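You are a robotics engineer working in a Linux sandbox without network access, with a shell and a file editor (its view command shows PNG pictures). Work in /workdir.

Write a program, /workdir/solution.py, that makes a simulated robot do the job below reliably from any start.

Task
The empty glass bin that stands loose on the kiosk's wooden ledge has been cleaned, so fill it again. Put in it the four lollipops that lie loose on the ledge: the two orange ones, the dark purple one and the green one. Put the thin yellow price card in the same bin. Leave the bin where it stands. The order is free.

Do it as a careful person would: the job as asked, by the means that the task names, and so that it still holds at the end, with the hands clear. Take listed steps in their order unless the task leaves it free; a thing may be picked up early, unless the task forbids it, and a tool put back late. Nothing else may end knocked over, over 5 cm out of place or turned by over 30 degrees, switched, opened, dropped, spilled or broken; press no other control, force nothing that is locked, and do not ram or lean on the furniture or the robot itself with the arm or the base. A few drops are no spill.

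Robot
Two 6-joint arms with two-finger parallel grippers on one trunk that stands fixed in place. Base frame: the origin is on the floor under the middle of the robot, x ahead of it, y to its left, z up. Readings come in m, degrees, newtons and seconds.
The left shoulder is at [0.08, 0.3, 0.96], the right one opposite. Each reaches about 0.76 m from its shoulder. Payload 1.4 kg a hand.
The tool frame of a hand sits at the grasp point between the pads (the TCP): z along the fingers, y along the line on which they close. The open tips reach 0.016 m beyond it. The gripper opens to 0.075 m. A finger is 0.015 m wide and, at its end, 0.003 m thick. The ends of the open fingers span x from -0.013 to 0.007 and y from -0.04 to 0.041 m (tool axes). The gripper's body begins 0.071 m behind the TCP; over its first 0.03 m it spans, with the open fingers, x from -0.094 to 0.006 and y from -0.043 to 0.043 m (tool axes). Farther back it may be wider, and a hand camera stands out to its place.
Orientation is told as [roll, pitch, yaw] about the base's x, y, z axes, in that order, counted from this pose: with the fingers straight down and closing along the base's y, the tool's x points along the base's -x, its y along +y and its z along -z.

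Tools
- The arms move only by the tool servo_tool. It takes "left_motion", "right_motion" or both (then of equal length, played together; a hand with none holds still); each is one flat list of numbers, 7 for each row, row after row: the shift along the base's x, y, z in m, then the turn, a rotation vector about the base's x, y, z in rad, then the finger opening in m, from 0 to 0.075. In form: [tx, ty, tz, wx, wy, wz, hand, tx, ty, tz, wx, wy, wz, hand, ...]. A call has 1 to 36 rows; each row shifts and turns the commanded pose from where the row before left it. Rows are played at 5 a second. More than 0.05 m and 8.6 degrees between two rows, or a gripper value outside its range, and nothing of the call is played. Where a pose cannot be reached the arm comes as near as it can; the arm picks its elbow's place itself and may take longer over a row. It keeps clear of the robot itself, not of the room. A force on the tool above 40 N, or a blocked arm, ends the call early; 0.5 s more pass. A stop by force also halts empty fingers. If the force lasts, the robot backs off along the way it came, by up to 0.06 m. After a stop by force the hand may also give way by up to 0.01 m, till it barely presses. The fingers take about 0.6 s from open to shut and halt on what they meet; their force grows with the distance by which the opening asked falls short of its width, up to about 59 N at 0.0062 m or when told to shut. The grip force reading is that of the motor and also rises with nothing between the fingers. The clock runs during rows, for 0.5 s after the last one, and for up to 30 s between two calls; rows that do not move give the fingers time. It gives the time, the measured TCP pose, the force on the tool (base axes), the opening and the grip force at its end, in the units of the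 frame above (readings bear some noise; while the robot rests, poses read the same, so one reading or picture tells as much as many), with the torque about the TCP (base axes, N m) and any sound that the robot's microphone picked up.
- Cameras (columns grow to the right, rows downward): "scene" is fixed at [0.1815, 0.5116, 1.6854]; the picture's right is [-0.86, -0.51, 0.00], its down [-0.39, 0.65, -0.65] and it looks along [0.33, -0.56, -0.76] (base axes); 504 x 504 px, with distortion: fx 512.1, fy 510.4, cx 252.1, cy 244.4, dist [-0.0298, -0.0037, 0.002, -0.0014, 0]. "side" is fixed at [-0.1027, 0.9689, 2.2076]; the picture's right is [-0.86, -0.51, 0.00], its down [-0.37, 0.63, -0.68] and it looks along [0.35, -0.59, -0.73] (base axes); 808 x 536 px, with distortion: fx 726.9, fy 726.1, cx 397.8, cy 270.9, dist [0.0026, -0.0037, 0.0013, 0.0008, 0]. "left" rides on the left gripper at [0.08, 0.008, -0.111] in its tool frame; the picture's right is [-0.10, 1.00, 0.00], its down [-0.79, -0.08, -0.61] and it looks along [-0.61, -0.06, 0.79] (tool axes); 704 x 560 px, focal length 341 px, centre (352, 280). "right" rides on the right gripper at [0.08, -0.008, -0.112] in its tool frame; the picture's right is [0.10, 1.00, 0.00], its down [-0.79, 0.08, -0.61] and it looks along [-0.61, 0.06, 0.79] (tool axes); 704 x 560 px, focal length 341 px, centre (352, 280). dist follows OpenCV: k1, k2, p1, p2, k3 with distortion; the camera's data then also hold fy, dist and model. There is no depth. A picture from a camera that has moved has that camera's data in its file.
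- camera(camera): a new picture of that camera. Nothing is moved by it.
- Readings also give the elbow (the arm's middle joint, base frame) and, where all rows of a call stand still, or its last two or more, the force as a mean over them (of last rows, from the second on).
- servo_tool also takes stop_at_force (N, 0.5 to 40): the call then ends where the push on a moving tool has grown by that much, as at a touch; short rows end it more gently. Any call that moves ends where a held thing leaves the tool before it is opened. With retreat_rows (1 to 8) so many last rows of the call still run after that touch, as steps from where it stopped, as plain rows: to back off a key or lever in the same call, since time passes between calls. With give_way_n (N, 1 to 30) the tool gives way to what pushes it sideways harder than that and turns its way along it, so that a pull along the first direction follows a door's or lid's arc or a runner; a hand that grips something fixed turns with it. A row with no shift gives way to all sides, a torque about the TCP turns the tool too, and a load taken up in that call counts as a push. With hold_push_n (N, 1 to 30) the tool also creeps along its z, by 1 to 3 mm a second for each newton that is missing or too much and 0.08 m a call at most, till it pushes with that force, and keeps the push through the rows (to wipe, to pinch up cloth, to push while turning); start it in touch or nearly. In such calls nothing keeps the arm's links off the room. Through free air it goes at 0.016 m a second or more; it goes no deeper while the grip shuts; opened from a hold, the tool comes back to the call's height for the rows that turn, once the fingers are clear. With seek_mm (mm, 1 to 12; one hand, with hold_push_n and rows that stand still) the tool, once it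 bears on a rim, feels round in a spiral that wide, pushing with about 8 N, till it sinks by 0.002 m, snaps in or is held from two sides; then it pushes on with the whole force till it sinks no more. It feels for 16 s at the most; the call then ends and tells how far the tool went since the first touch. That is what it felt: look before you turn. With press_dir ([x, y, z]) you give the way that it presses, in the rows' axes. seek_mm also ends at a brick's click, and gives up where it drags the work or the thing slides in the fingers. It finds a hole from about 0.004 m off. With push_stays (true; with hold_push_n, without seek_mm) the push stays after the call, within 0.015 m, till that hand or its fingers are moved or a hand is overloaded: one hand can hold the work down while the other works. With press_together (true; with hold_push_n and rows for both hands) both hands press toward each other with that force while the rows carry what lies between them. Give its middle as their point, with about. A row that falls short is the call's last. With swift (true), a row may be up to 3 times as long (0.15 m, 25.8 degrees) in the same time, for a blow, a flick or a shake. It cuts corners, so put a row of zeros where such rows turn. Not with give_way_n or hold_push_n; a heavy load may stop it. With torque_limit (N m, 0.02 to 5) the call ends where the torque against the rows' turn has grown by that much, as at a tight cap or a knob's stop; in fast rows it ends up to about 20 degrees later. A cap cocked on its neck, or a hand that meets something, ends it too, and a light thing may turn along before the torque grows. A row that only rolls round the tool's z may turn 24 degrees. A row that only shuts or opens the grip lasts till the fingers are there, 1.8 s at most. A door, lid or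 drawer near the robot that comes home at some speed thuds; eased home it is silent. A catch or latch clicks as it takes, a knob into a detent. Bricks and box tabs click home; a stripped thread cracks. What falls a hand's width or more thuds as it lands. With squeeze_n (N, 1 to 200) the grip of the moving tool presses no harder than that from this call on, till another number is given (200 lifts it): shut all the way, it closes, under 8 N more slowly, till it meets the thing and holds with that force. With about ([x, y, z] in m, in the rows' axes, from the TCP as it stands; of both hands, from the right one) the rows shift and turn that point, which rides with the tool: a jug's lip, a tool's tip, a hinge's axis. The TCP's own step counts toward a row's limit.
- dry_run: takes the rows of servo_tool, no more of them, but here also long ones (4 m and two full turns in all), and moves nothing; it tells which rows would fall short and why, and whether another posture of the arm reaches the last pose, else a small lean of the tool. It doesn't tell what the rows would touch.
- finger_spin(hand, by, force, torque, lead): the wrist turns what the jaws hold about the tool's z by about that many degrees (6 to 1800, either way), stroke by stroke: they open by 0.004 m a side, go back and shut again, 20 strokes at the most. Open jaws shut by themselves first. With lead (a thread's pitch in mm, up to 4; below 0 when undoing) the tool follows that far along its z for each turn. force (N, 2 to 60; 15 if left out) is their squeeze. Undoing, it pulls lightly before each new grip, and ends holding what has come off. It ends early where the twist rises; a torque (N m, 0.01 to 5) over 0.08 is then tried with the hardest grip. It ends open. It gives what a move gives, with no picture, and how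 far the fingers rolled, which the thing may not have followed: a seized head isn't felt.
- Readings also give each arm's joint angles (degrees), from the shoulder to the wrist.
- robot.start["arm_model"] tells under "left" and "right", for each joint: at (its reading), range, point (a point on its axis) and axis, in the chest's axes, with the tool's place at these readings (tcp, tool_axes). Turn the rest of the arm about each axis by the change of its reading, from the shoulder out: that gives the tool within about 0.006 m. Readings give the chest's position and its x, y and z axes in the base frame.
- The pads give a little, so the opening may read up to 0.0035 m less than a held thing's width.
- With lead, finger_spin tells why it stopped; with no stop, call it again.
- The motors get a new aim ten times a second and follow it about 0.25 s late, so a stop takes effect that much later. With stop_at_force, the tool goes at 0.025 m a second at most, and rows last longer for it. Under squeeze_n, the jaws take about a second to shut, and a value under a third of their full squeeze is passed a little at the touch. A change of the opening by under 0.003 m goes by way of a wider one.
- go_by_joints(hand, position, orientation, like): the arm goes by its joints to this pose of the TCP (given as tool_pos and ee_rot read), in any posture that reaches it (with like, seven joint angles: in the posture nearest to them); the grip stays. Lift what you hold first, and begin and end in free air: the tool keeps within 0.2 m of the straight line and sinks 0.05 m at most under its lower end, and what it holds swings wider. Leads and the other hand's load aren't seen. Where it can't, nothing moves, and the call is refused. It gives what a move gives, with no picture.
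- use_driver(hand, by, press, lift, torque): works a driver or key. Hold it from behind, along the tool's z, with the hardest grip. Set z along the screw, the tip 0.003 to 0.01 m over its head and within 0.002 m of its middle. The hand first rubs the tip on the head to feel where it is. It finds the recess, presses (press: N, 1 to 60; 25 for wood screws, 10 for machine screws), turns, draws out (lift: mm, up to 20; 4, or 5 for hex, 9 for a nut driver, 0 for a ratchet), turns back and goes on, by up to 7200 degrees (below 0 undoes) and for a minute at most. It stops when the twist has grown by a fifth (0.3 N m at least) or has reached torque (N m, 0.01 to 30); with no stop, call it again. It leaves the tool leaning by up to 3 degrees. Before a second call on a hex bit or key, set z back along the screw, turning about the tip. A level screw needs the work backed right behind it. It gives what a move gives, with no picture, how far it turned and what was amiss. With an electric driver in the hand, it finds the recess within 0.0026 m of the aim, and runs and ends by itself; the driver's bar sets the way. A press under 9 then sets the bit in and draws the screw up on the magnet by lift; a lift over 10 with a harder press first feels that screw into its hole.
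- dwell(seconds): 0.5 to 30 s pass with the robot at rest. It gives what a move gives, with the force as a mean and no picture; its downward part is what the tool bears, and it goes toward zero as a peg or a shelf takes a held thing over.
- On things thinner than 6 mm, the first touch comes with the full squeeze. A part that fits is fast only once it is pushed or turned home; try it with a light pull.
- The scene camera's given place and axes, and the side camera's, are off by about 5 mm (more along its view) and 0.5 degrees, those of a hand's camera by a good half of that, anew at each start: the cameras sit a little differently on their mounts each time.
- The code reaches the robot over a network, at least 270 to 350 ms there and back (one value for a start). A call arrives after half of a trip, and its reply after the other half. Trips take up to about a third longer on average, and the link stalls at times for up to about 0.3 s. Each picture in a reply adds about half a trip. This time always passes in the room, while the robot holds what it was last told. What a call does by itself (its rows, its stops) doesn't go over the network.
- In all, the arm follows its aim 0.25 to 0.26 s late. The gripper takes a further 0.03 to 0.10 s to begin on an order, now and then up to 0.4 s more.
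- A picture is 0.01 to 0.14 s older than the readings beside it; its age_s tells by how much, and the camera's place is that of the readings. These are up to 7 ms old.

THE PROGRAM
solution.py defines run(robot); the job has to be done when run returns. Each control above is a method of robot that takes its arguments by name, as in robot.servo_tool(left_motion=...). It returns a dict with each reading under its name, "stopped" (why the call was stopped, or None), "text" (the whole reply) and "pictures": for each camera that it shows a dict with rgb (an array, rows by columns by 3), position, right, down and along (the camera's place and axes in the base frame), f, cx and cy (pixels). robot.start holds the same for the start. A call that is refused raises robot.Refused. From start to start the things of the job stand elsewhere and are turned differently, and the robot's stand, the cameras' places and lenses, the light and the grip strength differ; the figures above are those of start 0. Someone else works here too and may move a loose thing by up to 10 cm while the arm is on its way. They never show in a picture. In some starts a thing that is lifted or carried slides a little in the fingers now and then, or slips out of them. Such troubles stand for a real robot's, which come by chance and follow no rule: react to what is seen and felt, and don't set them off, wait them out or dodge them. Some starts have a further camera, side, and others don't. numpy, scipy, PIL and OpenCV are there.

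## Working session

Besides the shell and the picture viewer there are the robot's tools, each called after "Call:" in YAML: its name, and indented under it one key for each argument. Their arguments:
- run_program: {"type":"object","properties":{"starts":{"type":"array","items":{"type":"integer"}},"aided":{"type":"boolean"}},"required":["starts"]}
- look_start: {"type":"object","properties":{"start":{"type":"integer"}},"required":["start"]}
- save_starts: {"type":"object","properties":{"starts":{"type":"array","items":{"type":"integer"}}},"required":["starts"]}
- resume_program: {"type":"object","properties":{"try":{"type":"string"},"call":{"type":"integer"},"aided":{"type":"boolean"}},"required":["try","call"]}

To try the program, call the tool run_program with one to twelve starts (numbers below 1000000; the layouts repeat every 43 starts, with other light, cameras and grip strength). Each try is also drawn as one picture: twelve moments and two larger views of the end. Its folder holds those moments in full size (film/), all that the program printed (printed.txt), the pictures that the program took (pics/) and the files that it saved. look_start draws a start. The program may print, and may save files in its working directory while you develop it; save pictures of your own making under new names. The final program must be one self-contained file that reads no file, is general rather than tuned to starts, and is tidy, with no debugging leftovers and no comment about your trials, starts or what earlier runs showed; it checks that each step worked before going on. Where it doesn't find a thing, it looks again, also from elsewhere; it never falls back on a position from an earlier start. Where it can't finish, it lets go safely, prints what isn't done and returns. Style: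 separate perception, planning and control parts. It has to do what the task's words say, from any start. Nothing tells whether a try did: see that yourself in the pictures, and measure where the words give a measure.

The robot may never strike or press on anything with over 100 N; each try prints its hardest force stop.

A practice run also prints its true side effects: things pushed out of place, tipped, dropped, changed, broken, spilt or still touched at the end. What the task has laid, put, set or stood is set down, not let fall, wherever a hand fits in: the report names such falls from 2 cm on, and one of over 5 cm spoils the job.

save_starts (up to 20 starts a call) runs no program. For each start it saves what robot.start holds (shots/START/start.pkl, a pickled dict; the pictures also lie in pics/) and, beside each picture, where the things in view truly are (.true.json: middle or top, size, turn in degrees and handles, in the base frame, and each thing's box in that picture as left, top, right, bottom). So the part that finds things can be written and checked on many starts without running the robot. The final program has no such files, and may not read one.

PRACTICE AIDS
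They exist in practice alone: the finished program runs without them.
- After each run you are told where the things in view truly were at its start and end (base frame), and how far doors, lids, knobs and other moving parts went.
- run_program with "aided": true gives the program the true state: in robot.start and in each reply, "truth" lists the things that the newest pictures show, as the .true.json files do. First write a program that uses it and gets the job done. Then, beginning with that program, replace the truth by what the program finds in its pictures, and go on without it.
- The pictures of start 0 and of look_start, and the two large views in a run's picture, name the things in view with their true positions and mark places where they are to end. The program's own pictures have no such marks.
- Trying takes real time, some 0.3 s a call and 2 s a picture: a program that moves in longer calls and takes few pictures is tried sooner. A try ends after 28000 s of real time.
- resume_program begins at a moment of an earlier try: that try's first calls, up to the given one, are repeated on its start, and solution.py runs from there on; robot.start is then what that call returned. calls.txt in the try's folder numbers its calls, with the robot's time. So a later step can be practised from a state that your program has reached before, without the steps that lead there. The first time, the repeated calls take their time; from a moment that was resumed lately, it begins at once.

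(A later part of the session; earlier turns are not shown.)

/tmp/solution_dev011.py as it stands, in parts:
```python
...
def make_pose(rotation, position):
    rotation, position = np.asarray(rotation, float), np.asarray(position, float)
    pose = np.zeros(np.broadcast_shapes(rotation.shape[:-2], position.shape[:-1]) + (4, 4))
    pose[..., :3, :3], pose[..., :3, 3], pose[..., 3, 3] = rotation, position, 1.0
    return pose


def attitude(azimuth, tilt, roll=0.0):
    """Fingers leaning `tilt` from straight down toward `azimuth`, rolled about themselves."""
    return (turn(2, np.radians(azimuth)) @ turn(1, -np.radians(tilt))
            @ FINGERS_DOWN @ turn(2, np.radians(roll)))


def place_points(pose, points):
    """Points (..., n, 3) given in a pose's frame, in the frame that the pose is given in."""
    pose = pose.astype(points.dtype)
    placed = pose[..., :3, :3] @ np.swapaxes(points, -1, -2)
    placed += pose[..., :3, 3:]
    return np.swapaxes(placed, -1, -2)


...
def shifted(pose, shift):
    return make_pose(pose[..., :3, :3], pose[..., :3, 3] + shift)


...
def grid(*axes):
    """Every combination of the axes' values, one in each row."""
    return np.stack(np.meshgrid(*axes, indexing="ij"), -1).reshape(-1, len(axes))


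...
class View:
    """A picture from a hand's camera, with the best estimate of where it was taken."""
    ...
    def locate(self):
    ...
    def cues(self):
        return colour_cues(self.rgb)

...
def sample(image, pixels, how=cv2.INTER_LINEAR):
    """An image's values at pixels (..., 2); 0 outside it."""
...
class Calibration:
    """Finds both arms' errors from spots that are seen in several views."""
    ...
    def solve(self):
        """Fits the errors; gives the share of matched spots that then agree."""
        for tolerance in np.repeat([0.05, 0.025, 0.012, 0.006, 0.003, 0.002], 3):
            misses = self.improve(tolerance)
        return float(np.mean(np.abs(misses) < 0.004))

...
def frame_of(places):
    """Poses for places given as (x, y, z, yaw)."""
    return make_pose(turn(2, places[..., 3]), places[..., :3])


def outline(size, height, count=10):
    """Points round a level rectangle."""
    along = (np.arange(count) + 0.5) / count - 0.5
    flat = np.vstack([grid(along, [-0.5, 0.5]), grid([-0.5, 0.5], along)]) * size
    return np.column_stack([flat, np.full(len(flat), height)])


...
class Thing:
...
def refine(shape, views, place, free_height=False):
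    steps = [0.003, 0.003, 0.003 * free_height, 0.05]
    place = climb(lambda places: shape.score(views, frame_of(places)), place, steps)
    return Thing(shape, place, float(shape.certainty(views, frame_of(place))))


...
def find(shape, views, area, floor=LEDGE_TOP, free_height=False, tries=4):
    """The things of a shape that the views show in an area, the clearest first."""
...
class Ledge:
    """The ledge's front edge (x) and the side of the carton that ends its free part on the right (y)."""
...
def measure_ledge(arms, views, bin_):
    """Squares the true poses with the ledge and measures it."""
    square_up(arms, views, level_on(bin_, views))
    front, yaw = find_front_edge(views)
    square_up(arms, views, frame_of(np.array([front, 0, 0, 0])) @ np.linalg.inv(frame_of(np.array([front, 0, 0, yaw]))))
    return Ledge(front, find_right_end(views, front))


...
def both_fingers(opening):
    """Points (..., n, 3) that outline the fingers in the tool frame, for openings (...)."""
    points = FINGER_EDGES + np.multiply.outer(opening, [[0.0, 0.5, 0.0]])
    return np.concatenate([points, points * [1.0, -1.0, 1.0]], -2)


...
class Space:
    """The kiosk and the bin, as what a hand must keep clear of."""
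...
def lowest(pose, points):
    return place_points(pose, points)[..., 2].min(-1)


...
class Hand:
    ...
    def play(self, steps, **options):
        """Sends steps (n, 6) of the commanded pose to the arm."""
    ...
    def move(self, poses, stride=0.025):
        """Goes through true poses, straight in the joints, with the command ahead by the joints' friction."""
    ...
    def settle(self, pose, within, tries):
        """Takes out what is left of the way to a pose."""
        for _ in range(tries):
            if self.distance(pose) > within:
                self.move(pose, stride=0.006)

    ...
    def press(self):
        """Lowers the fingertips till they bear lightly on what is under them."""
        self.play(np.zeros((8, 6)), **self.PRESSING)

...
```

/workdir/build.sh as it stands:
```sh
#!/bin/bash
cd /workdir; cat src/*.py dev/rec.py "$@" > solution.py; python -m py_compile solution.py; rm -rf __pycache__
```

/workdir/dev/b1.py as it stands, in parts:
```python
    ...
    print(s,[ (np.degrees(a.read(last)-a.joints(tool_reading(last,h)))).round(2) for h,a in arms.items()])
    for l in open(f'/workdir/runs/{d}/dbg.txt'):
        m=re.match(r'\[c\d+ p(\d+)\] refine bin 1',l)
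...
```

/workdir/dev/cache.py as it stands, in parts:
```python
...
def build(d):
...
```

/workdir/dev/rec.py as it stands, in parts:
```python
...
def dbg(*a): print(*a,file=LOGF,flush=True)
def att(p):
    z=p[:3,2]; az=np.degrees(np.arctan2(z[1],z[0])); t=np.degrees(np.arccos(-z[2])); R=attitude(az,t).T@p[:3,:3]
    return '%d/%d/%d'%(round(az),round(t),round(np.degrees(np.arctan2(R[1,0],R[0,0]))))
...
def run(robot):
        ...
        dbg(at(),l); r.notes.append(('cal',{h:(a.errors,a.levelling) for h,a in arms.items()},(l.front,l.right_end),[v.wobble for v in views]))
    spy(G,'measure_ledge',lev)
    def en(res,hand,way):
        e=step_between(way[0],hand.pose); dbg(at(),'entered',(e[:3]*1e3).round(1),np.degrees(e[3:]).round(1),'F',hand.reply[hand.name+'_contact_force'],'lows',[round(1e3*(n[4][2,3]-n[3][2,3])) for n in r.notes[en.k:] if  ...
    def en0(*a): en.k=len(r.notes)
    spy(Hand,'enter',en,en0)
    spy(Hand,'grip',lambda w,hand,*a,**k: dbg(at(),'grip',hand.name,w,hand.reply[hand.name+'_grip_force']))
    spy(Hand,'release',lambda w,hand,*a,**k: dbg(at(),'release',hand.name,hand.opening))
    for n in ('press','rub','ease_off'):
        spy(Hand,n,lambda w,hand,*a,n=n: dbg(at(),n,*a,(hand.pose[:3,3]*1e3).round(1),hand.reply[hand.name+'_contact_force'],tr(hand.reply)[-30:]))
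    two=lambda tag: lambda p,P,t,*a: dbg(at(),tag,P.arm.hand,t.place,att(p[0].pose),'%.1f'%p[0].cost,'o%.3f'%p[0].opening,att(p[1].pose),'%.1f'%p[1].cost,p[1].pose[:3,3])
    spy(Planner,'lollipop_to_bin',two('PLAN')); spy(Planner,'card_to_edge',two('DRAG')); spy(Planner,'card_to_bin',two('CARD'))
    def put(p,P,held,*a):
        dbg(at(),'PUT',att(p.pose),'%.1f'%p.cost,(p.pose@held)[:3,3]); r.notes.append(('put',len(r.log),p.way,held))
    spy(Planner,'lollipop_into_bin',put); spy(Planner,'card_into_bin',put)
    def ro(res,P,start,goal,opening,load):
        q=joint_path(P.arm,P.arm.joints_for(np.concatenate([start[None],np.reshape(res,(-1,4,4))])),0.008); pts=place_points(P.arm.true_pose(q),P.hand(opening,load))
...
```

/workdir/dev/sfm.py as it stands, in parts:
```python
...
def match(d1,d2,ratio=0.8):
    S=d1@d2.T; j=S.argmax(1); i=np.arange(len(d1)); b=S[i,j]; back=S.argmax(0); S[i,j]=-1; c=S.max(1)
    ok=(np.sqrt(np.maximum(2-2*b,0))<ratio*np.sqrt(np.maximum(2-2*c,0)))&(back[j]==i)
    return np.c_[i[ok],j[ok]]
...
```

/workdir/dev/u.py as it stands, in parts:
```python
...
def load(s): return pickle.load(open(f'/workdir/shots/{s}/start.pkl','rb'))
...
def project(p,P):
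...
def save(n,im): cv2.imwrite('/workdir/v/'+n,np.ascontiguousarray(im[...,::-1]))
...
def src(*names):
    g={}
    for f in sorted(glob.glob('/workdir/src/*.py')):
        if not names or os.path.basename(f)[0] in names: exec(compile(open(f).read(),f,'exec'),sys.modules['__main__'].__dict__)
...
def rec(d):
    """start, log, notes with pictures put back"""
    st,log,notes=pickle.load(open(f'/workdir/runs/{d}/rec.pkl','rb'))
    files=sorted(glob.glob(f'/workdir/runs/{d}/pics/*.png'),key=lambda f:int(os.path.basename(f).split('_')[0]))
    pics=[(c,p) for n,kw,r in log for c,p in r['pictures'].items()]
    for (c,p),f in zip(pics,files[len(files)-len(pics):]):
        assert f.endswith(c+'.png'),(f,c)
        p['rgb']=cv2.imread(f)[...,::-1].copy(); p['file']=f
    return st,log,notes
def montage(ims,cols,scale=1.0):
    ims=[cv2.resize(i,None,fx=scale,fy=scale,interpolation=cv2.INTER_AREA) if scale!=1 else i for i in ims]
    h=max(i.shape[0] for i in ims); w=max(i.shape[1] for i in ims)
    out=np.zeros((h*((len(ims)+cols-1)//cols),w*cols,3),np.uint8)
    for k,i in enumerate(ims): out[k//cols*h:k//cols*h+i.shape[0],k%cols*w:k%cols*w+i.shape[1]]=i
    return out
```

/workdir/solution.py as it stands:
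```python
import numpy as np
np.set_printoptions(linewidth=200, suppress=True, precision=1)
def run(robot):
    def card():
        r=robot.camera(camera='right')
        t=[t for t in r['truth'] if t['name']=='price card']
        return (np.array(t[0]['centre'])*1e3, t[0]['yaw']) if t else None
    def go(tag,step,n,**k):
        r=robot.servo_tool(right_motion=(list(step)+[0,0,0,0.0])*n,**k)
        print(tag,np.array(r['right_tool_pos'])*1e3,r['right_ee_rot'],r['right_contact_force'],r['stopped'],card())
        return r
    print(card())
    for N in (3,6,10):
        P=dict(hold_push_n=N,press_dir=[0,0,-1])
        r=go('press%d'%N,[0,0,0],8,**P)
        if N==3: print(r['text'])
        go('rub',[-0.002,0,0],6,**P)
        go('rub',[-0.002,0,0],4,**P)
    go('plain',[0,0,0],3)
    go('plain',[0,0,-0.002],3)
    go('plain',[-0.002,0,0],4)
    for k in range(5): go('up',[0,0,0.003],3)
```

```bash
cd /workdir/dev; cat > mkres.py <<'E'
"""usage: mkres.py run experiment.py : solution.py that restores the calibration of that run (or 'raw')"""
import pickle,sys,base64,subprocess,re
if sys.argv[1]=='raw':
    st=pickle.load(open('/workdir/shots/8/start.pkl','rb')); cal=None; b=None
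    st['pictures']={k:{a:b for a,b in p.items() if a!='rgb'} for k,p in st['pictures'].items()}
else:
    st,log,notes=pickle.load(open(f'/workdir/runs/{sys.argv[1]}/rec.pkl','rb'))
    cal=[n for n in notes if n[0]=='cal'][-1][1:3]
    b=[l for l in open(f'/workdir/runs/{sys.argv[1]}/dbg.txt') if 'find bin' in l][-1]
    b=[float(x) for x in re.search(r'find bin \d+ \[(.*?)\]',b).group(1).split()]
st={k:v for k,v in st.items() if k not in('truth','text')}
blob=base64.b64encode(pickle.dumps((st,cal,b))).decode()
open('/tmp/res.py','w').write(f'''
import base64
def restored(robot):
    st,cal,b=pickle.loads(base64.b64decode("{blob}"))
    now=robot.start; robot.start=st; job=Job(robot)
    for h in job.hands:
        h.reply=now; h.asked_opening=float(np.clip(now[h.name+"_opening"],0,0.075))
        if cal: h.arm.errors,h.arm.levelling=cal[0][h.name]
    if cal: job.space=Space(Ledge(*cal[1]),Thing(BIN,np.array(b),1))
    return job
def true_card(r):
    t=[t for t in r['truth'] if t['name']=='price card']
    return np.r_[np.array(t[0]['centre'])*1e3,t[0]['yaw']] if t else np.full(4,np.nan)
''')
subprocess.run(['/workdir/build.sh','/tmp/res.py',sys.argv[2]])
E
cat > x1.py <<'E'
def main(robot):
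    job=restored(robot); h=job.hands[1]
    card=lambda: true_card(robot.camera(camera='right'))
    def tip(): 
        p=place_points(h.pose,both_fingers(0.0)); return p[p[:,2].argmin()]*1e3
    def show(tag): print(tag,tip().round(1),att(h.pose),h.reply['right_contact_force'],card())
    def at(x,y,z,tilt,roll=0,az=12):
        ax=attitude(az,tilt,roll); p=make_pose(ax,np.array([x,y,z])-ax@[0.006,0,0.016]); return shifted(p,(z-lowest(p,both_fingers(0.0)))*UP)
    h.move(shifted(h.pose,0.02*UP))
    for tilt,roll,depth in [(48,0,0.005),(42,0,0.005),(48,35,0.005),(37,0,0.005),(33,0,0.005)]:
        c=card()/1e3; x=min(c[0]+0.015,0.612)
        h.move(at(x,c[1],0.95,tilt,roll)); h.settle(at(x,c[1],0.936,tilt,roll),0.001,3); show(f'-- {tilt} {roll} above')
        h.play(np.tile([0,0,-(0.007+depth)/4,0,0,0],(4,1))); show('down')
        h.play(np.tile([-0.003,0,0,0,0,0],(7,1))); show('pull')
        h.play(np.tile([-0.003,0,0,0,0,0],(4,1))); show('pull')
        h.play(np.tile([0.003,0,0,0,0,0],(11,1))); show('push')
        h.play(np.tile([0,0,0.006,0,0,0],(6,1))); h.lag=np.zeros(6)
E
python mkres.py raw x1.py; tail -5 ../solution.py | cut -c1-100
```

```text
    if cal: job.space=Space(Ledge(*cal[1]),Thing(BIN,np.array(b),1))
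    return job
def true_card(r):
    t=[t for t in r['truth'] if t['name']=='price card']
    return np.r_[np.array(t[0]['centre'])*1e3,t[0]['yaw']] if t else np.full(4,np.nan)cat: x1.py: No such file or directory
```

Call:
resume_program:
  try: "011_start51"
  call: 318
  aided: true

```text
start 51: the program crashed; ended at 886 s after 0 calls; force stops 0; side effects: lollipop was let fall 2 cm into its place; dotted lollipop was let fall 3 cm into its place; picture: runs/013_start51/film.png
truly, at the start (base frame, m): price card middle [0.592, -0.166, 0.931], turned 86.0 degrees; $ 250 glass bin top [0.634, -0.002, 0.934], turned 72.0 degrees; lollipop middle [0.615, 0.148, 0.939], turned -30.0 degrees; lollipop middle [0.634, 0.191, 0.939], turned -15.0 degrees; lollipop middle [0.685, -0.19, 0.939], turned -74.0 degrees; dotted lollipop middle [0.683, 0.232, 0.939], turned 16.0 degrees; taped note middle [0.547, -0.425, 0.878]; chocolate wafer middle [0.607, -0.287, 0.941], turned -4.0 degrees; key fob middle [0.617, 0.291, 0.936], turned -125.0 degrees; chocolate wafer middle [0.607, -0.287, 0.957], turned -4.0 degrees; delivery note middle [0.652, 0.319, 0.93]; blue wafer carton middle [0.64, -0.289, 0.964], turned -94.0 degrees; brass door key middle [0.658, 0.308, 0.932], turned to -0.0 degrees (shut -35.0, open 100.0); delivery note middle [0.658, 0.326, 0.931]; sealed wafer carton middle [0.632, -0.399, 0.958], turned -94.0 degrees; steel door key middle [0.66, 0.317, 0.934], turned to 0.0 degrees (shut -35.0, open 100.0)
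truly, at the end (base frame, m): price card middle [0.595, -0.165, 0.931], turned 86.0 degrees; $ 250 glass bin top [0.656, 0.001, 0.934], turned 58.0 degrees; lollipop middle [0.685, 0.001, 0.943], turned -13.0 degrees; lollipop middle [0.615, -0.029, 0.943], turned -40.0 degrees; lollipop middle [0.644, 0.012, 0.975], turned -30.0 degrees; dotted lollipop middle [0.666, -0.035, 0.943], turned -22.0 degrees; chocolate wafer middle [0.607, -0.287, 0.941], turned -4.0 degrees; chocolate wafer middle [0.607, -0.287, 0.957], turned -4.0 degrees; blue wafer carton middle [0.64, -0.289, 0.964], turned -94.0 degrees; chocolate wafer middle [0.674, -0.291, 0.957], turned -4.0 degrees; glass bin middle [0.656, 0.001, 0.962], turned 58.0 degrees; alfajor pack middle [0.778, -0.184, 0.875], turned -90.0 degrees; alfajor pack middle [0.778, -0.106, 0.875], turned -90.0 degrees; yellow alfajor tray middle [0.8, -0.144, 0.895], turned -180.0 degrees; alfajor pack middle [0.822, -0.184, 0.875], turned -90.0 degrees; sealed wafer carton middle [0.632, -0.399, 0.958], turned -94.0 degrees
truly, parts that move: brass door key turns from -35 (shut) to 100 (open) degrees: -0 at the start, -0 to -0 on the way, -0 at the end; steel door key turns from -35 (shut) to 100 (open) degrees: 0 at the start, 0 to 0 on the way, 0 at the end
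Traceback (most recent call last):
  File "solution.py", line 1545, in run
    try: main(r)
         ~~~~^^^
  File "solution.py", line 1465, in main
    job = Job(robot)
  File "solution.py", line 1242, in __init__
    self.hands = [Hand(robot, name) for name in HANDS]
                  ~~~~^^^^^^^^^^^^^
  File "solution.py", line 1103, in __init__
    self.arm = Arm(robot.start, name)
               ~~~^^^^^^^^^^^^^^^^^^^
  File "solution.py", line 143, in __init__
    self.mount = np.linalg.inv(tool_reading(start, hand)) @ camera_reading(start["pictures"][hand])
                                                                           ~~~~~~~~~~~~~~~~~^^^^^^
KeyError: 'left'
```

```bash
cd /workdir/dev; sed -i "s#'/tmp/res.py',sys.argv\[2\]\]#'/tmp/res.py','/workdir/dev/'+sys.argv[2]]#" mkres.py; python mkres.py raw x1.py; tail -3 ../solution.py | cut -c1-100
```

```text
        h.play(np.tile([-0.003,0,0,0,0,0],(4,1))); show('pull')
        h.play(np.tile([0.003,0,0,0,0,0],(11,1))); show('push')
        h.play(np.tile([0,0,0.006,0,0,0],(6,1))); h.lag=np.zeros(6)
```

Call:
resume_program:
  try: "011_start51"
  call: 318
  aided: true

```text
start 51: the program ran to its end; ended at 986 s after 76 calls; force stops 0; side effects: lollipop was let fall 2 cm into its place; dotted lollipop was let fall 3 cm into its place; picture: runs/014_start51/film.png
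truly, at the start (base frame, m): price card middle [0.592, -0.166, 0.931], turned 86.0 degrees; $ 250 glass bin top [0.634, -0.002, 0.934], turned 72.0 degrees; lollipop middle [0.615, 0.148, 0.939], turned -30.0 degrees; lollipop middle [0.634, 0.191, 0.939], turned -15.0 degrees; lollipop middle [0.685, -0.19, 0.939], turned -74.0 degrees; dotted lollipop middle [0.683, 0.232, 0.939], turned 16.0 degrees; taped note middle [0.547, -0.425, 0.878]; chocolate wafer middle [0.607, -0.287, 0.941], turned -4.0 degrees; key fob middle [0.617, 0.291, 0.936], turned -125.0 degrees; chocolate wafer middle [0.607, -0.287, 0.957], turned -4.0 degrees; delivery note middle [0.652, 0.319, 0.93]; blue wafer carton middle [0.64, -0.289, 0.964], turned -94.0 degrees; brass door key middle [0.658, 0.308, 0.932], turned to -0.0 degrees (shut -35.0, open 100.0); delivery note middle [0.658, 0.326, 0.931]; sealed wafer carton middle [0.632, -0.399, 0.958], turned -94.0 degrees; steel door key middle [0.66, 0.317, 0.934], turned to 0.0 degrees (shut -35.0, open 100.0)
truly, at the end (base frame, m): price card middle [0.574, -0.167, 0.931], turned 86.0 degrees; $ 250 glass bin top [0.656, 0.001, 0.934], turned 58.0 degrees; lollipop middle [0.685, 0.001, 0.943], turned -13.0 degrees; lollipop middle [0.615, -0.029, 0.943], turned -40.0 degrees; lollipop middle [0.644, 0.012, 0.975], turned -30.0 degrees; dotted lollipop middle [0.666, -0.035, 0.943], turned -22.0 degrees; chocolate wafer middle [0.607, -0.287, 0.957], turned -4.0 degrees; chocolate wafer middle [0.607, -0.287, 0.941], turned -4.0 degrees; blue wafer carton middle [0.64, -0.289, 0.964], turned -94.0 degrees; chocolate wafer middle [0.674, -0.291, 0.957], turned -4.0 degrees; glass bin middle [0.656, 0.001, 0.962], turned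 58.0 degrees; chocolate slab middle [0.662, -0.356, 1.072], turned 180.0 degrees; alfajor pack middle [0.778, -0.184, 0.875], turned -90.0 degrees; alfajor pack middle [0.778, -0.106, 0.875], turned -90.0 degrees; wrapped toffee middle [0.637, -0.392, 1.038], turned -108.0 degrees; wrapped toffee middle [0.606, -0.397, 1.038], turned 75.0 degrees
truly, parts that move: brass door key turns from -35 (shut) to 100 (open) degrees: -0 at the start, -0 to -0 on the way, -0 at the end; steel door key turns from -35 (shut) to 100 (open) degrees: 0 at the start, 0 to 0 on the way, 0 at the end
-- 48 0 above [ 611.5 -166.2  939.8] 12/48/0 [-0.9, -0.4, -0.2] [ 595. -165.  931.   86.]
down [ 611.9 -160.   932.2] 12/49/0 [-3.6, -1.4, 1.5] [ 595. -165.  931.   86.]
pull [ 597.2 -159.6  928.5] 12/49/0 [5.8, 1.8, 1.1] [ 595. -165.  931.   86.]
pull [ 586.5 -165.1  928.8] 12/49/0 [4.5, -0.3, 0.4] [ 594. -165.  931.   86.]
push [ 612.  -165.8  929. ] 12/49/0 [-6.5, -2.0, -0.9] [ 595. -165.  931.   86.]
-- 42 0 above [ 610.8 -162.9  936.8] 12/42/0 [2.4, 0.9, 1.9] [ 595. -165.  931.   86.]
down [ 611.4 -162.8  928.7] 12/43/0 [1.2, 0.9, 2.9] [ 595. -165.  931.   86.]
pull [ 600.9 -162.7  928.8] 12/45/0 [6.5, 1.4, 2.5] [ 589. -167.  931.   86.]
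pull [ 589.5 -164.5  928.8] 12/45/0 [5.1, 0.8, 2.0] [ 582. -168.  931.   86.]
push [ 611.5 -163.4  928.7] 12/43/0 [-7.1, -1.2, -0.9] [ 593. -166.  931.   86.]
-- 48 35 above [ 607.2 -169.8  934. ] 12/48/35 [-2.1, 0.1, -1.5] [ 593. -166.  931.   86.]
down [ 609.3 -170.4  931.5] 12/49/35 [2.8, 0.7, 1.8] [ 593. -166.  931.   86.]
pull [ 589.3 -171.1  927.3] 12/48/35 [4.0, 0.3, 0.2] [ 592. -166.  931.   86.]
pull [ 577.8 -171.6  926.5] 12/48/35 [6.5, 0.4, 0.9] [ 592. -166.  931.   86.]
push [ 608.  -169.2  935.2] 12/49/35 [-5.8, -0.7, -0.9] [ 592. -166.  931.   86.]
-- 37 0 above [ 606.9 -163.3  937.4] 12/37/0 [-1.3, -0.9, -0.8] [ 592. -166.  931.   86.]
down [ 609.2 -168.9  929. ] 12/38/0 [7.2, 1.0, 3.0] [ 593. -166.  931.   86.]
pull [ 592.  -169.7  929.4] 12/38/0 [6.0, 0.3, 1.7] [ 587. -166.  931.   86.]
pull [ 578.4 -162.9  929.3] 12/38/0 [6.4, 1.3, 2.1] [ 582. -166.  931.   86.]
push [ 604.3 -160.9  932. ] 12/38/0 [-8.4, -1.6, -1.2] [ 582. -166.  931.   86.]
-- 33 0 above [ 598.2 -164.3  935.1] 12/33/0 [7.2, 2.1, 1.9] [ 582. -166.  931.   86.]
down [ 598.8 -164.1  929.9] 12/34/0 [6.9, 1.6, 2.0] [ 583. -166.  931.   86.]
pull [ 580.6 -166.5  929.8] 12/34/0 [6.3, 0.7, 1.9] [ 577. -167.  931.   86.]
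pull [ 568.6 -167.5  929.8] 11/34/-1 [8.0, 1.7, 1.9] [ 574. -168.  931.   86.]
push [ 597.2 -164.8  934.2] 11/34/0 [-8.1, -1.1, -2.1] [ 574. -167.  931.   86.]
```

```bash
cd /workdir/dev; cat > x1.py <<'E'
def main(robot):
    job=restored(robot); h=job.hands[1]
    card=lambda: true_card(robot.camera(camera='right'))
    def tip(): 
        p=place_points(h.pose,both_fingers(0.0)); return p[p[:,2].argmin()]*1e3
    def show(tag): print(tag,tip().round(1),att(h.pose),h.reply['right_contact_force'],card())
    def at(x,y,z,tilt,roll=0,az=12):
        ax=attitude(az,tilt,roll); p=make_pose(ax,np.array([x,y,z])-ax@[0.006,0,0.016]); return shifted(p,(z-lowest(p,both_fingers(0.0)))*UP)
    def up():
        h.play(np.tile([0,0,0.006,0,0,0],(9,1))); h.lag=np.zeros(6)
    h.move(shifted(h.pose,0.02*UP))
    for tilt,opening in [(50,0.04),(50,0.0)]:
        c=card()/1e3; x=c[0]+0.042; h.asked_opening=opening
        h.move(at(x,c[1],0.95,tilt,az=0)); h.settle(at(x,c[1],0.936,tilt,az=0),0.001,3); show(f'-- rake {tilt} {opening} above')
        h.press(); show('down')
        h.rub(np.array([-0.022,0])); show('pull')
        h.rub(np.array([-0.012,0])); show('pull')
        up(); show('up')
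    for tilt in (27,34):
        c=card()/1e3; x=c[0]+0.01
        h.move(at(x,c[1],0.95,tilt)); h.settle(at(x,c[1],0.936,tilt),0.001,3); show(f'-- {tilt} above')
        h.press(); show('down')
        h.rub(np.array([0.026,0])); show('push')
        h.rub(np.array([-0.03,0])); show('pull')
        h.rub(np.array([-0.012,0])); show('pull')
        up(); show('up')
E
python mkres.py raw x1.py
```

```text
(no output)
```

Call:
resume_program:
  try: "011_start51"
  call: 318
  aided: true

```text
start 51: the program ran to its end; ended at 976 s after 61 calls; force stops 0; side effects: price card on the floor; price card was dropped, not set down; price card was let fall 90 cm into its place; lollipop was let fall 2 cm into its place; dotted lollipop was let fall 3 cm into its place; picture: runs/015_start51/film.png
truly, at the start (base frame, m): price card middle [0.592, -0.166, 0.931], turned 86.0 degrees; $ 250 glass bin top [0.634, -0.002, 0.934], turned 72.0 degrees; lollipop middle [0.615, 0.148, 0.939], turned -30.0 degrees; lollipop middle [0.634, 0.191, 0.939], turned -15.0 degrees; lollipop middle [0.685, -0.19, 0.939], turned -74.0 degrees; dotted lollipop middle [0.683, 0.232, 0.939], turned 16.0 degrees; taped note middle [0.547, -0.425, 0.878]; chocolate wafer middle [0.607, -0.287, 0.941], turned -4.0 degrees; key fob middle [0.617, 0.291, 0.936], turned -125.0 degrees; chocolate wafer middle [0.607, -0.287, 0.957], turned -4.0 degrees; delivery note middle [0.652, 0.319, 0.93]; blue wafer carton middle [0.64, -0.289, 0.964], turned -94.0 degrees; brass door key middle [0.658, 0.308, 0.932], turned to -0.0 degrees (shut -35.0, open 100.0); delivery note middle [0.658, 0.326, 0.931]; sealed wafer carton middle [0.632, -0.399, 0.958], turned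 -94.0 degrees; steel door key middle [0.66, 0.317, 0.934], turned to 0.0 degrees (shut -35.0, open 100.0)
truly, at the end (base frame, m): price card middle [0.467, -0.16, 0.001], turned 33.0 degrees; $ 250 glass bin top [0.656, 0.001, 0.934], turned 58.0 degrees; lollipop middle [0.685, 0.001, 0.943], turned -13.0 degrees; lollipop middle [0.615, -0.029, 0.943], turned -40.0 degrees; lollipop middle [0.644, 0.012, 0.975], turned -30.0 degrees; dotted lollipop middle [0.666, -0.035, 0.943], turned -22.0 degrees; chocolate wafer middle [0.607, -0.287, 0.941], turned -4.0 degrees; chocolate wafer middle [0.607, -0.287, 0.957], turned -4.0 degrees; blue wafer carton middle [0.64, -0.289, 0.964], turned -94.0 degrees; chocolate wafer middle [0.674, -0.291, 0.957], turned -4.0 degrees; glass bin middle [0.656, 0.001, 0.962], turned 58.0 degrees; taped note middle [0.547, -0.425, 0.878]; chocolate tablet middle [0.616, -0.165, 0.618], turned 0.0 degrees; chocolate tablet middle [0.616, -0.145, 0.618], turned 0.0 degrees; chocolate tablet middle [0.616, -0.184, 0.618], turned 0.0 degrees; chocolate tablet middle [0.616, -0.126, 0.618], turned 0.0 degrees
truly, parts that move: brass door key turns from -35 (shut) to 100 (open) degrees: -0 at the start, -0 to -0 on the way, -0 at the end; steel door key turns from -35 (shut) to 100 (open) degrees: 0 at the start, 0 to 0 on the way, 0 at the end
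-- rake 50 0.04 above [ 637.6 -169.9  940.4] 0/51/0 [2.5, 1.4, 2.5] [ 595. -165.  931.   86.]
down [ 640.1 -169.2  928.5] 0/51/0 [0.2, 0.5, 3.4] [ 595. -165.  931.   86.]
pull [ 639.3 -166.3  928.2] 1/57/2 [7.0, 1.1, 3.5] [ 595. -165.  931.   86.]
pull [ 637.3 -166.3  928.8] 1/59/3 [9.5, 0.9, 4.0] [ 595. -165.  931.   86.]
up [ 604.8 -166.2  930.1] -1/50/0 [0.1, -0.2, -3.9] [ 569. -164.  931.   80.]
-- rake 50 0.0 above [ 610.8 -161.7  937.5] 0/50/0 [-5.4, -1.7, -0.2] [ 569. -164.  931.   80.]
down [ 616.  -166.3  927.1] 0/51/0 [0.2, 1.7, 4.3] [ 569. -164.  931.   80.]
pull [ 615.5 -163.8  926.6] 1/56/2 [5.0, 1.0, 3.9] [ 569. -164.  931.   80.]
pull [ 613.6 -163.2  925.6] 1/59/3 [7.8, 1.1, 4.3] [ 569. -164.  931.   80.]
up [ 582.  -164.3  928.3] -1/50/-1 [-3.3, -1.6, -3.4] [ 543. -167.  931.   81.]
-- 27 above [ 553.8 -170.2  937. ] 12/27/0 [-3.4, -0.3, 0.5] [ 467. -160.    1.   33.]
down [ 555.1 -169.8  927.9] 12/27/0 [6.7, 2.6, 6.3] [ 467. -160.    1.   33.]
push [ 558.5 -170.3  927. ] 14/25/2 [-12.2, -1.5, 8.6] [ 467. -160.    1.   33.]
pull [ 557.  -167.5  928.2] 14/29/2 [6.1, 1.5, 5.7] [ 467. -160.    1.   33.]
pull [ 556.  -167.5  927.3] 13/31/1 [4.9, 0.7, 4.8] [ 467. -160.    1.   33.]
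up [ 537.8 -171.   968.6] 13/27/1 [-11.5, -3.7, -5.8] [ 467. -160.    1.   33.]
-- 34 above [ 475.7 -158.   934.7] 12/34/0 [3.2, 1.7, -1.4] [ 467. -160.    1.   33.]
down [ 478.1 -163.5  918.9] 12/35/0 [1.7, 0.1, 0.9] [ 467. -160.    1.   33.]
push [ 502.1 -163.8  876.2] 12/35/0 [-1.2, -0.3, 1.6] [ 467. -160.    1.   33.]
pull [ 475.3 -165.   825.8] 12/35/0 [1.5, 0.1, 0.5] [ 467. -160.    1.   33.]
pull [ 465.2 -164.3  808. ] 13/35/0 [0.8, -0.7, 1.5] [ 467. -160.    1.   33.]
up [ 459.6 -165.7  850.1] 12/34/0 [-0.3, 0.4, -4.2] [ 467. -160.    1.   33.]
```

```bash
cd /workdir/dev; cat > x1.py <<'E'
def main(robot):
    job=restored(robot); h=job.hands[1]
    card=lambda: true_card(robot.camera(camera='right'))
    def tip(): 
        p=place_points(h.pose,both_fingers(0.0)); return p[p[:,2].argmin()]*1e3
    def show(tag): print(tag,tip().round(1),att(h.pose),h.reply['right_contact_force'],card())
    def at(x,y,z,tilt,roll=0,az=12):
        ax=attitude(az,tilt,roll); p=make_pose(ax,np.array([x,y,z])-ax@[0.006,0,0.016]); return shifted(p,(z-lowest(p,both_fingers(0.0)))*UP)
    def up():
        h.play(np.tile([0,0,0.006,0,0,0],(9,1))); h.lag=np.zeros(6)
    h.move(shifted(h.pose,0.02*UP))
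    for tilt,roll in ((28,0),(33,0),(37,0),(44,25),(44,-60)):
        c=card()/1e3; x=min(c[0]+0.0,0.592)
        h.move(at(x,c[1],0.95,tilt,roll)); h.settle(at(x,c[1],0.938,tilt,roll),0.002,2); show(f'-- {tilt} {roll} above')
        h.press(); show('down')
        h.rub(np.array([-0.024,0])); show('pull')
        h.rub(np.array([-0.012,0])); show('pull')
        h.rub(np.array([0.052,0])); show('push')
        h.rub(np.array([-0.016,0]))
        up(); show('up')
E
python mkres.py raw x1.py
```

```text
(no output)
```

Call:
resume_program:
  try: "011_start51"
  call: 318
  aided: true

```text
start 51: the program ran to its end; ended at 1028 s after 80 calls; force stops 0; side effects: lollipop was let fall 2 cm into its place; dotted lollipop was let fall 3 cm into its place; picture: runs/016_start51/film.png
truly, at the start (base frame, m): price card middle [0.592, -0.166, 0.931], turned 86.0 degrees; $ 250 glass bin top [0.634, -0.002, 0.934], turned 72.0 degrees; lollipop middle [0.615, 0.148, 0.939], turned -30.0 degrees; lollipop middle [0.634, 0.191, 0.939], turned -15.0 degrees; lollipop middle [0.685, -0.19, 0.939], turned -74.0 degrees; dotted lollipop middle [0.683, 0.232, 0.939], turned 16.0 degrees; taped note middle [0.547, -0.425, 0.878]; chocolate wafer middle [0.607, -0.287, 0.941], turned -4.0 degrees; key fob middle [0.617, 0.291, 0.936], turned -125.0 degrees; chocolate wafer middle [0.607, -0.287, 0.957], turned -4.0 degrees; delivery note middle [0.652, 0.319, 0.93]; blue wafer carton middle [0.64, -0.289, 0.964], turned -94.0 degrees; brass door key middle [0.658, 0.308, 0.932], turned to -0.0 degrees (shut -35.0, open 100.0); delivery note middle [0.658, 0.326, 0.931]; sealed wafer carton middle [0.632, -0.399, 0.958], turned -94.0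 degrees; steel door key middle [0.66, 0.317, 0.934], turned to 0.0 degrees (shut -35.0, open 100.0)
truly, at the end (base frame, m): price card middle [0.661, -0.147, 0.931], turned 85.0 degrees; $ 250 glass bin top [0.656, 0.001, 0.934], turned 58.0 degrees; lollipop middle [0.685, 0.001, 0.943], turned -13.0 degrees; lollipop middle [0.615, -0.029, 0.943], turned -40.0 degrees; lollipop middle [0.644, 0.012, 0.975], turned -30.0 degrees; dotted lollipop middle [0.666, -0.035, 0.943], turned -22.0 degrees; chocolate wafer middle [0.607, -0.287, 0.957], turned -4.0 degrees; chocolate wafer middle [0.607, -0.287, 0.941], turned -4.0 degrees; blue wafer carton middle [0.64, -0.289, 0.964], turned -94.0 degrees; glass bin middle [0.656, 0.001, 0.962], turned 58.0 degrees; chocolate wafer middle [0.674, -0.291, 0.957], turned -4.0 degrees; alfajor pack middle [0.778, -0.106, 0.875], turned -90.0 degrees; alfajor pack middle [0.778, -0.184, 0.875], turned -90.0 degrees; yellow alfajor tray middle [0.8, -0.144, 0.895], turned -180.0 degrees; chocolate slab middle [0.662, -0.356, 1.072], turned 180.0 degrees; alfajor pack middle [0.822, -0.106, 0.875], turned -90.0 degrees
truly, parts that move: brass door key turns from -35 (shut) to 100 (open) degrees: -0 at the start, -0 to -0 on the way, -0 at the end; steel door key turns from -35 (shut) to 100 (open) degrees: 0 at the start, 0 to 0 on the way, 0 at the end
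-- 28 0 above [ 590.5 -164.4  942.2] 11/28/-1 [7.6, 2.0, 2.2] [ 595. -165.  931.   86.]
down [ 591.8 -164.1  929.6] 11/28/0 [6.5, 2.1, 4.5] [ 595. -165.  931.   86.]
pull [ 586.8 -162.3  928.9] 12/33/0 [8.4, 2.2, 3.9] [ 591. -166.  931.   86.]
pull [ 579.9 -162.8  929.1] 11/34/-1 [7.2, 0.9, 4.8] [ 585. -167.  931.   86.]
push [ 620.4 -163.8  927.1] 12/34/1 [-10.5, -1.7, 6.1] [ 623. -158.  931.   86.]
up [ 592.1 -169.9  948. ] 12/29/0 [-4.9, -1.4, -1.8] [ 610. -162.  931.   86.]
-- 33 0 above [ 590.9 -159.7  938.1] 12/33/0 [11.6, 2.1, 3.2] [ 610. -162.  931.   86.]
down [ 595.5 -165.5  929. ] 12/34/0 [8.5, 2.5, 4.4] [ 613. -161.  931.   86.]
pull [ 588.4 -163.6  928.2] 12/39/0 [6.5, 0.5, 4.1] [ 608. -162.  931.   86.]
pull [ 583.3 -164.2  928.3] 12/40/0 [5.8, 0.3, 4.3] [ 603. -162.  931.   86.]
push [ 625.3 -157.2  926.4] 13/41/2 [-9.9, -1.5, 6.1] [ 644. -151.  931.   86.]
up [ 591.4 -165.3  945. ] 13/34/1 [-6.6, -1.7, -2.6] [ 627. -155.  931.   86.]
-- 37 0 above [ 594.2 -152.1  942. ] 12/38/0 [8.1, 2.3, 1.1] [ 627. -155.  931.   86.]
down [ 598.4 -151.   928.9] 12/39/0 [6.6, 2.9, 3.2] [ 630. -155.  931.   86.]
pull [ 595.2 -156.   927.8] 12/44/0 [6.9, 1.4, 3.4] [ 626. -155.  931.   86.]
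pull [ 588.4 -149.3  926.8] 12/46/0 [7.1, 0.7, 3.5] [ 625. -155.  931.   86.]
push [ 627.9 -149.2  926. ] 13/45/1 [-8.1, -1.7, 4.6] [ 661. -147.  931.   85.]
up [ 594.8 -157.7  933.9] 13/38/0 [-2.6, -0.8, -2.0] [ 661. -147.  931.   85.]
-- 44 25 above [ 592.6 -148.8  938.8] 12/44/25 [1.6, -0.4, 1.0] [ 661. -147.  931.   85.]
down [ 594.4 -148.4  925. ] 12/45/25 [0.5, 0.9, 4.3] [ 661. -147.  931.   85.]
pull [ 593.4 -146.7  924.2] 12/51/25 [5.3, 0.1, 3.8] [ 661. -147.  931.   85.]
pull [ 590.5 -145.9  924.8] 12/53/25 [6.6, 1.0, 3.7] [ 661. -147.  931.   85.]
push [ 613.1 -144.7  923.9] 13/48/26 [-10.6, -2.3, 6.7] [ 661. -147.  931.   85.]
up [ 590.2 -147.9  934.7] 13/43/25 [-4.8, -2.0, -3.2] [ 661. -147.  931.   85.]
-- 44 -60 above [ 589.6 -146.1  943.3] 12/44/-60 [-3.3, -1.6, 1.1] [ 661. -147.  931.   85.]
down [ 591.6 -145.2  929. ] 12/45/-60 [1.1, 1.2, 3.5] [ 661. -147.  931.   85.]
pull [ 590.7 -143.2  927.7] 11/51/-60 [6.0, 1.4, 2.9] [ 661. -147.  931.   85.]
pull [ 586.9 -142.8  927.4] 11/53/-60 [8.2, 0.7, 4.0] [ 661. -147.  931.   85.]
push [ 610.1 -135.1  927.7] 13/48/-60 [-9.6, -1.4, 5.8] [ 661. -147.  931.   85.]
up [ 586.8 -145.6  937.2] 12/43/-61 [-0.7, 1.1, -2.2] [ 661. -147.  931.   85.]
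```

```bash
cd /workdir/dev; ls ../runs/011_start51/ ../runs/011_start51/pics | head -24; cat ../runs/011_start51/pics/$(ls ../runs/011_start51/pics | grep json | sed -n 8p); echo; head -24 ../runs/011_start51/dbg.txt; grep -E "refine card|find card 2" ../runs/011_start4[457]/dbg.txt | cut -c17-120
```

```text
../runs/011_start51/:
calls.txt
dbg.txt
film
film.png
pics
printed.txt
rec.pkl
solution.py

../runs/011_start51/pics:
000_left.json
000_left.png
000_right.json
000_right.png
000_scene.json
000_scene.png
000_side.json
000_side.png
005_left.json
005_left.png
007_left.json
007_left.png
010_left.json
{"position": [0.3345, 0.1113, 1.14], "right": [0.5702, 0.8199, 0.0515], "down": [0.2505, -0.2332, 0.9396], "along": [0.7823, -0.5229, -0.3384], "f": 340.7, "cx": 352.0, "cy": 280.0, "age_s": 0.042}
[c36 p16] calib 0.60
[c36 p16] find bin 16 [0.627 0.004 0.929 2.818] 0.55; next 0.00
[c36 p16] Ledge(front=np.float64(0.5415000000000002), right_end=np.float64(-0.2500000000000001))
[c36 p16] refine bin 16 [0.626 0.003 0.93  2.811] d [-0.8 -0.7  0.  -0.4] 0.57
[c61 p28] find bin 12 [0.628 0.001 0.93  2.818] 0.43; next 0.23
[c61 p28] find lollipop 12 next 0.13
[c61 p28] find card-in 12 next 0.50
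[c61 p28] find lollipop 12 [0.581 0.169 0.945 5.76 ] 0.84; [0.595 0.204 0.945 6.021] 0.83; [ 0.667 -0.153  0.945  4.987] 0.73; [0.645 0.229 0.945 0.256] 0.67; next 0.00
[c61 p28] find card 12 [ 0.583 -0.161  0.931  1.502] 0.67; next 0.46
[c61 p28] PLAN left [0.581 0.169 0.945 5.76 ] -7/53/4 3.8 o0.046 -21/46/-1 4.8 [0.609 0.006 0.963]
[c61 p28] PLAN right [0.581 0.169 0.945 5.76 ] 8/75/10 5.8 o0.044 1/57/10 9.6 [0.607 0.025 0.979]
[c66 p30] find lollipop 2 [0.593 0.205 0.945 6.053] 0.90; [0.578 0.17  0.945 5.753] 0.87; [0.644 0.227 0.945 0.281] 0.71; next 0.00
[c66 p30] PLAN left [0.578 0.17  0.945 5.753] -58/36/13 3.3 o0.041 -38/46/-13 4.0 [ 0.601 -0.007  0.962]
[c69 p30] entered [-0.9 -0.4  0.4] [-0.1  0.3 -0. ] F [2.0, -0.2, 2.2] lows [-2, 0]
[c70 p30] grip left 0.03 25.9
[c75 p32] find bin 2 [0.629 0.    0.93  2.818] 0.57; [ 0.585 -0.13   0.93   1.24 ] 0.42; next 0.33
[c75 p32] PUT -30/45/-9 3.0 [ 0.61  -0.006  0.953]
[c79 p32] entered [ 0.5  0.9 -0.7] [-0.  -0.1  0.1] F [-14.4, 7.4, -4.7] lows [2, 4, -1]
[c80 p32] release left 0.0367
[c85 p34] find bin 2 [0.63  0.003 0.93  2.83 ] 0.52; next 0.38
[c85 p34] find lollipop 2 [ 0.616 -0.009  0.949  0.224] 0.61; next 0.31
[c85 p34] find card-in 2 next 0.51
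[c85 p34] PLAN left [0.595 0.204 0.945 6.021] -36/47/5 1.1 o0.050 -23/43/-3 7.0 [0.598 0.017 0.972]
[c85 p34] PLAN right [0.595 0.204 0.945 6.021] 26/75/12 5.3 o0.044 7/56/11 8.9 [0.611 0.028 0.976]
t44/dbg.txt:[c218 p76] find card 2 [ 0.546 -0.185  0.931  1.571] 0.82; next 0.00
t44/dbg.txt:[c225 p77] refine card 1 [ 0.546 -0.186  0.931  1.571] d [ 1.1 -1.1  0.   0. ] 0.89
t44/dbg.txt:[c227 p78] refine card 1 [ 0.544 -0.185  0.931  1.577] d [0.7 0.4 0.  0.4] 0.85
t44/dbg.txt:[c229 p79] refine card 1 [ 0.536 -0.185  0.931  1.577] d [ 0.  -0.8  0.   0. ] 0.85
t44/dbg.txt:[c231 p80] refine card 1 [ 0.527 -0.184  0.931  1.571] d [ 0.4  0.4  0.  -0.4] 0.83
t44/dbg.txt:[c233 p81] refine card 1 [ 0.518 -0.185  0.931  1.577] d [0.4 0.  0.  0.4] 0.83
t44/dbg.txt:[c240 p83] find card 2 [ 0.518 -0.186  0.931  1.571] 0.83; next 0.00
t44/dbg.txt:[c247 p84] refine card 1 [ 0.519 -0.187  0.931  1.602] d [ 1.5 -1.1  0.   1.8] 0.00
t45/dbg.txt:[c173 p54] find card 2 [ 0.465 -0.184  0.931  1.434] 0.89; next 0.14
t45/dbg.txt:[c179 p55] refine card 1 [ 0.466 -0.183  0.931  1.434] d [ 1.9 -1.5  0.  -0. ] 0.94
t45/dbg.txt:[c181 p56] refine card 1 [ 0.463 -0.176  0.931  1.428] d [-0.4 -0.4  0.  -0.4] 0.92
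t45/dbg.txt:[c183 p57] refine card 1 [ 0.46  -0.168  0.931  1.428] d [ 0.8 -1.5  0.   0. ] 0.89
t45/dbg.txt:[c185 p58] refine card 1 [ 0.454 -0.161  0.931  1.428] d [ 0.8 -0.4  0.   0. ] 0.89
t45/dbg.txt:[c187 p59] refine card 1 [ 0.45  -0.157  0.931  1.421] d [ 0.8 -0.4  0.  -0.4] 0.83
t45/dbg.txt:[c189 p60] refine card 1 [ 0.45  -0.157  0.931  1.428] d [0.  0.4 0.  0.4] 0.84
t45/dbg.txt:[c196 p62] find card 2 [ 0.45  -0.161  0.931  1.421] 0.80; next 0.25
t45/dbg.txt:[c202 p63] refine card 1 [ 0.441 -0.163  0.931  1.446] d [-8.2 -2.3  0.   1.4] 0.00
t47/dbg.txt:[c215 p76] find card 2 [ 0.484 -0.235  0.931  1.565] 0.78; next 0.00
t47/dbg.txt:[c221 p77] refine card 1 [ 0.486 -0.232  0.931  1.571] d [ 2.2 -1.1  0.   0.4] 0.94
t47/dbg.txt:[c223 p78] refine card 1 [ 0.484 -0.226  0.931  1.571] d [0. 0. 0. 0.] 0.93
t47/dbg.txt:[c225 p79] refine card 1 [ 0.48  -0.219  0.931  1.571] d [ 0.4 -1.1  0.   0. ] 0.91
t47/dbg.txt:[c227 p80] refine card 1 [ 0.474 -0.21   0.931  1.565] d [ 0.  -0.8  0.  -0.4] 0.89
t47/dbg.txt:[c229 p81] refine card 1 [ 0.468 -0.202  0.931  1.571] d [ 0.8 -0.4  0.   0.4] 0.85
t47/dbg.txt:[c231 p82] refine card 1 [ 0.461 -0.194  0.931  1.571] d [0.4 0.  0.  0. ] 0.84
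t47/dbg.txt:[c233 p83] refine card 1 [ 0.456 -0.191  0.931  1.558] d [ 0.4 -0.8  0.  -0.7] 0.84
t47/dbg.txt:[c240 p85] find card 2 [ 0.454 -0.193  0.931  1.552] 0.79; next 0.10
t47/dbg.txt:[c247 p86] refine card 1 [ 0.452 -0.199  0.931  1.558] d [-1.9 -6.4  0.   0.4] 0.00
```

```bash
cd /workdir/dev; cat > rb.py <<'E'
"""rebuild a run's views and calibration from its pictures"""
from u import *
import time,re
src()
np.set_printoptions(linewidth=200,suppress=True,precision=3)
def rebuild(d,fresh=False):
    st=load(8); arms={h:Arm(st,h) for h in HANDS}
    files=sorted([f for f in glob.glob(f'/workdir/runs/{d}/pics/*.png') if not os.path.basename(f).startswith('000')],key=lambda f:int(os.path.basename(f).split('_')[0]))
    op=np.full(len(files)+2,0.075)
    for l in open(f'/workdir/runs/{d}/dbg.txt'):
        m=re.match(r'\[c\d+ p(\d+)\] (grip|release|press|ease_off) (\S+) ?(\S*)',l)
        if m: op[int(m[1]):]={'grip':lambda:float(m[4]),'release':lambda:0.075,'press':lambda:0.0,'ease_off':lambda:0.075}[m[2]]()
    V=[]
    for k,f in enumerate(files):
        p=json.load(open(f[:-3]+'json')); p['rgb']=cv2.imread(f)[...,::-1].copy()
        V.append(View(p,arms[f[:-4].split('_')[-1]],op[k]))
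    c=f'/tmp/cal_{d}.pkl'
    if fresh or not os.path.exists(c):
        a=Calibration(arms,V[:16]).solve(); b=find(BIN,V[:16],BIN_AREA,free_height=True)[0]; ledge=measure_ledge(arms,V[:16],b)
        b=refine(BIN,V[:16],np.array([*b.place[:2],LEDGE_TOP,b.place[3]]))
        pickle.dump(({h:(a.errors,a.levelling) for h,a in arms.items()},(ledge.front,ledge.right_end),b.place,[v.wobble for v in V[:16]]),open(c,'wb'))
    cal,ledge,b,wob=pickle.load(open(c,'rb'))
    for h,a in arms.items(): a.errors,a.levelling=cal[h]
    for v,w in zip(V,wob): v.wobble=w
    for v in V: v.locate()
    return arms,Space(Ledge(*ledge),Thing(BIN,b,1)),V
def draw(v,pts,im=None,col=(255,0,255),k=1):
    im=v.rgb.copy() if im is None else im
    for u in v.project(pts)[0]: cv2.circle(im,(int(u[0]*k*8),int(u[1]*k*8)),8,col,-1,cv2.LINE_AA,3)
    return im
def grey(c): return np.repeat((np.clip(c,0,1)*255).astype(np.uint8)[...,None],3,2)
def ortho(v,x0,x1,y0,y1,z=0.931,res=0.0005):
    P=grid(np.arange(x1,x0,-res),np.arange(y1,y0,-res),[z]); n=len(np.arange(x1,x0,-res))
    return sample(v.rgb,v.project(P)[0]).reshape(n,-1,3)
E
cat > c4.py <<'E'
from rb import *
arms,sp,V=rebuild('011_start51'); print(sp.ledge,sp.bin.place,[np.degrees(a.errors[:6]) for a in arms.values()])
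ims=[]
for k in (103,104,117,118,119,128):
    v=V[k-1]; t=refine(CARD,[v],np.array([0.586,-0.161,0.931,1.5])); print(k,t.place,t.certainty,np.degrees(v.joints))
    t=refine(CARD,[v],t.place,True); print('   ',t.place,t.certainty)
    pts=place_points(frame_of(np.array([0.586,-0.161,0.931,1.5])),outline(CARD_SIZE,0,20))
    if k in (103,104,119): ims+= [draw(v,pts)[:400,82:622],grey(v.cues['card'])[:400,82:622]]
save('m.png',montage(ims[::2]+ims[1::2],3,0.9))
E
OMP_NUM_THREADS=1 python c4.py
```

```text
Traceback (most recent call last):
  File "/workdir/dev/c4.py", line 2, in <module>
    arms,sp,V=rebuild('011_start51'); print(sp.ledge,sp.bin.place,[np.degrees(a.errors[:6]) for a in arms.values()])
              ~~~~~~~^^^^^^^^^^^^^^^
  File "/workdir/dev/rb.py", line 7, in rebuild
    st=load(8); arms={h:Arm(st,h) for h in HANDS}
                                           ^^^^^
NameError: name 'HANDS' is not defined
```

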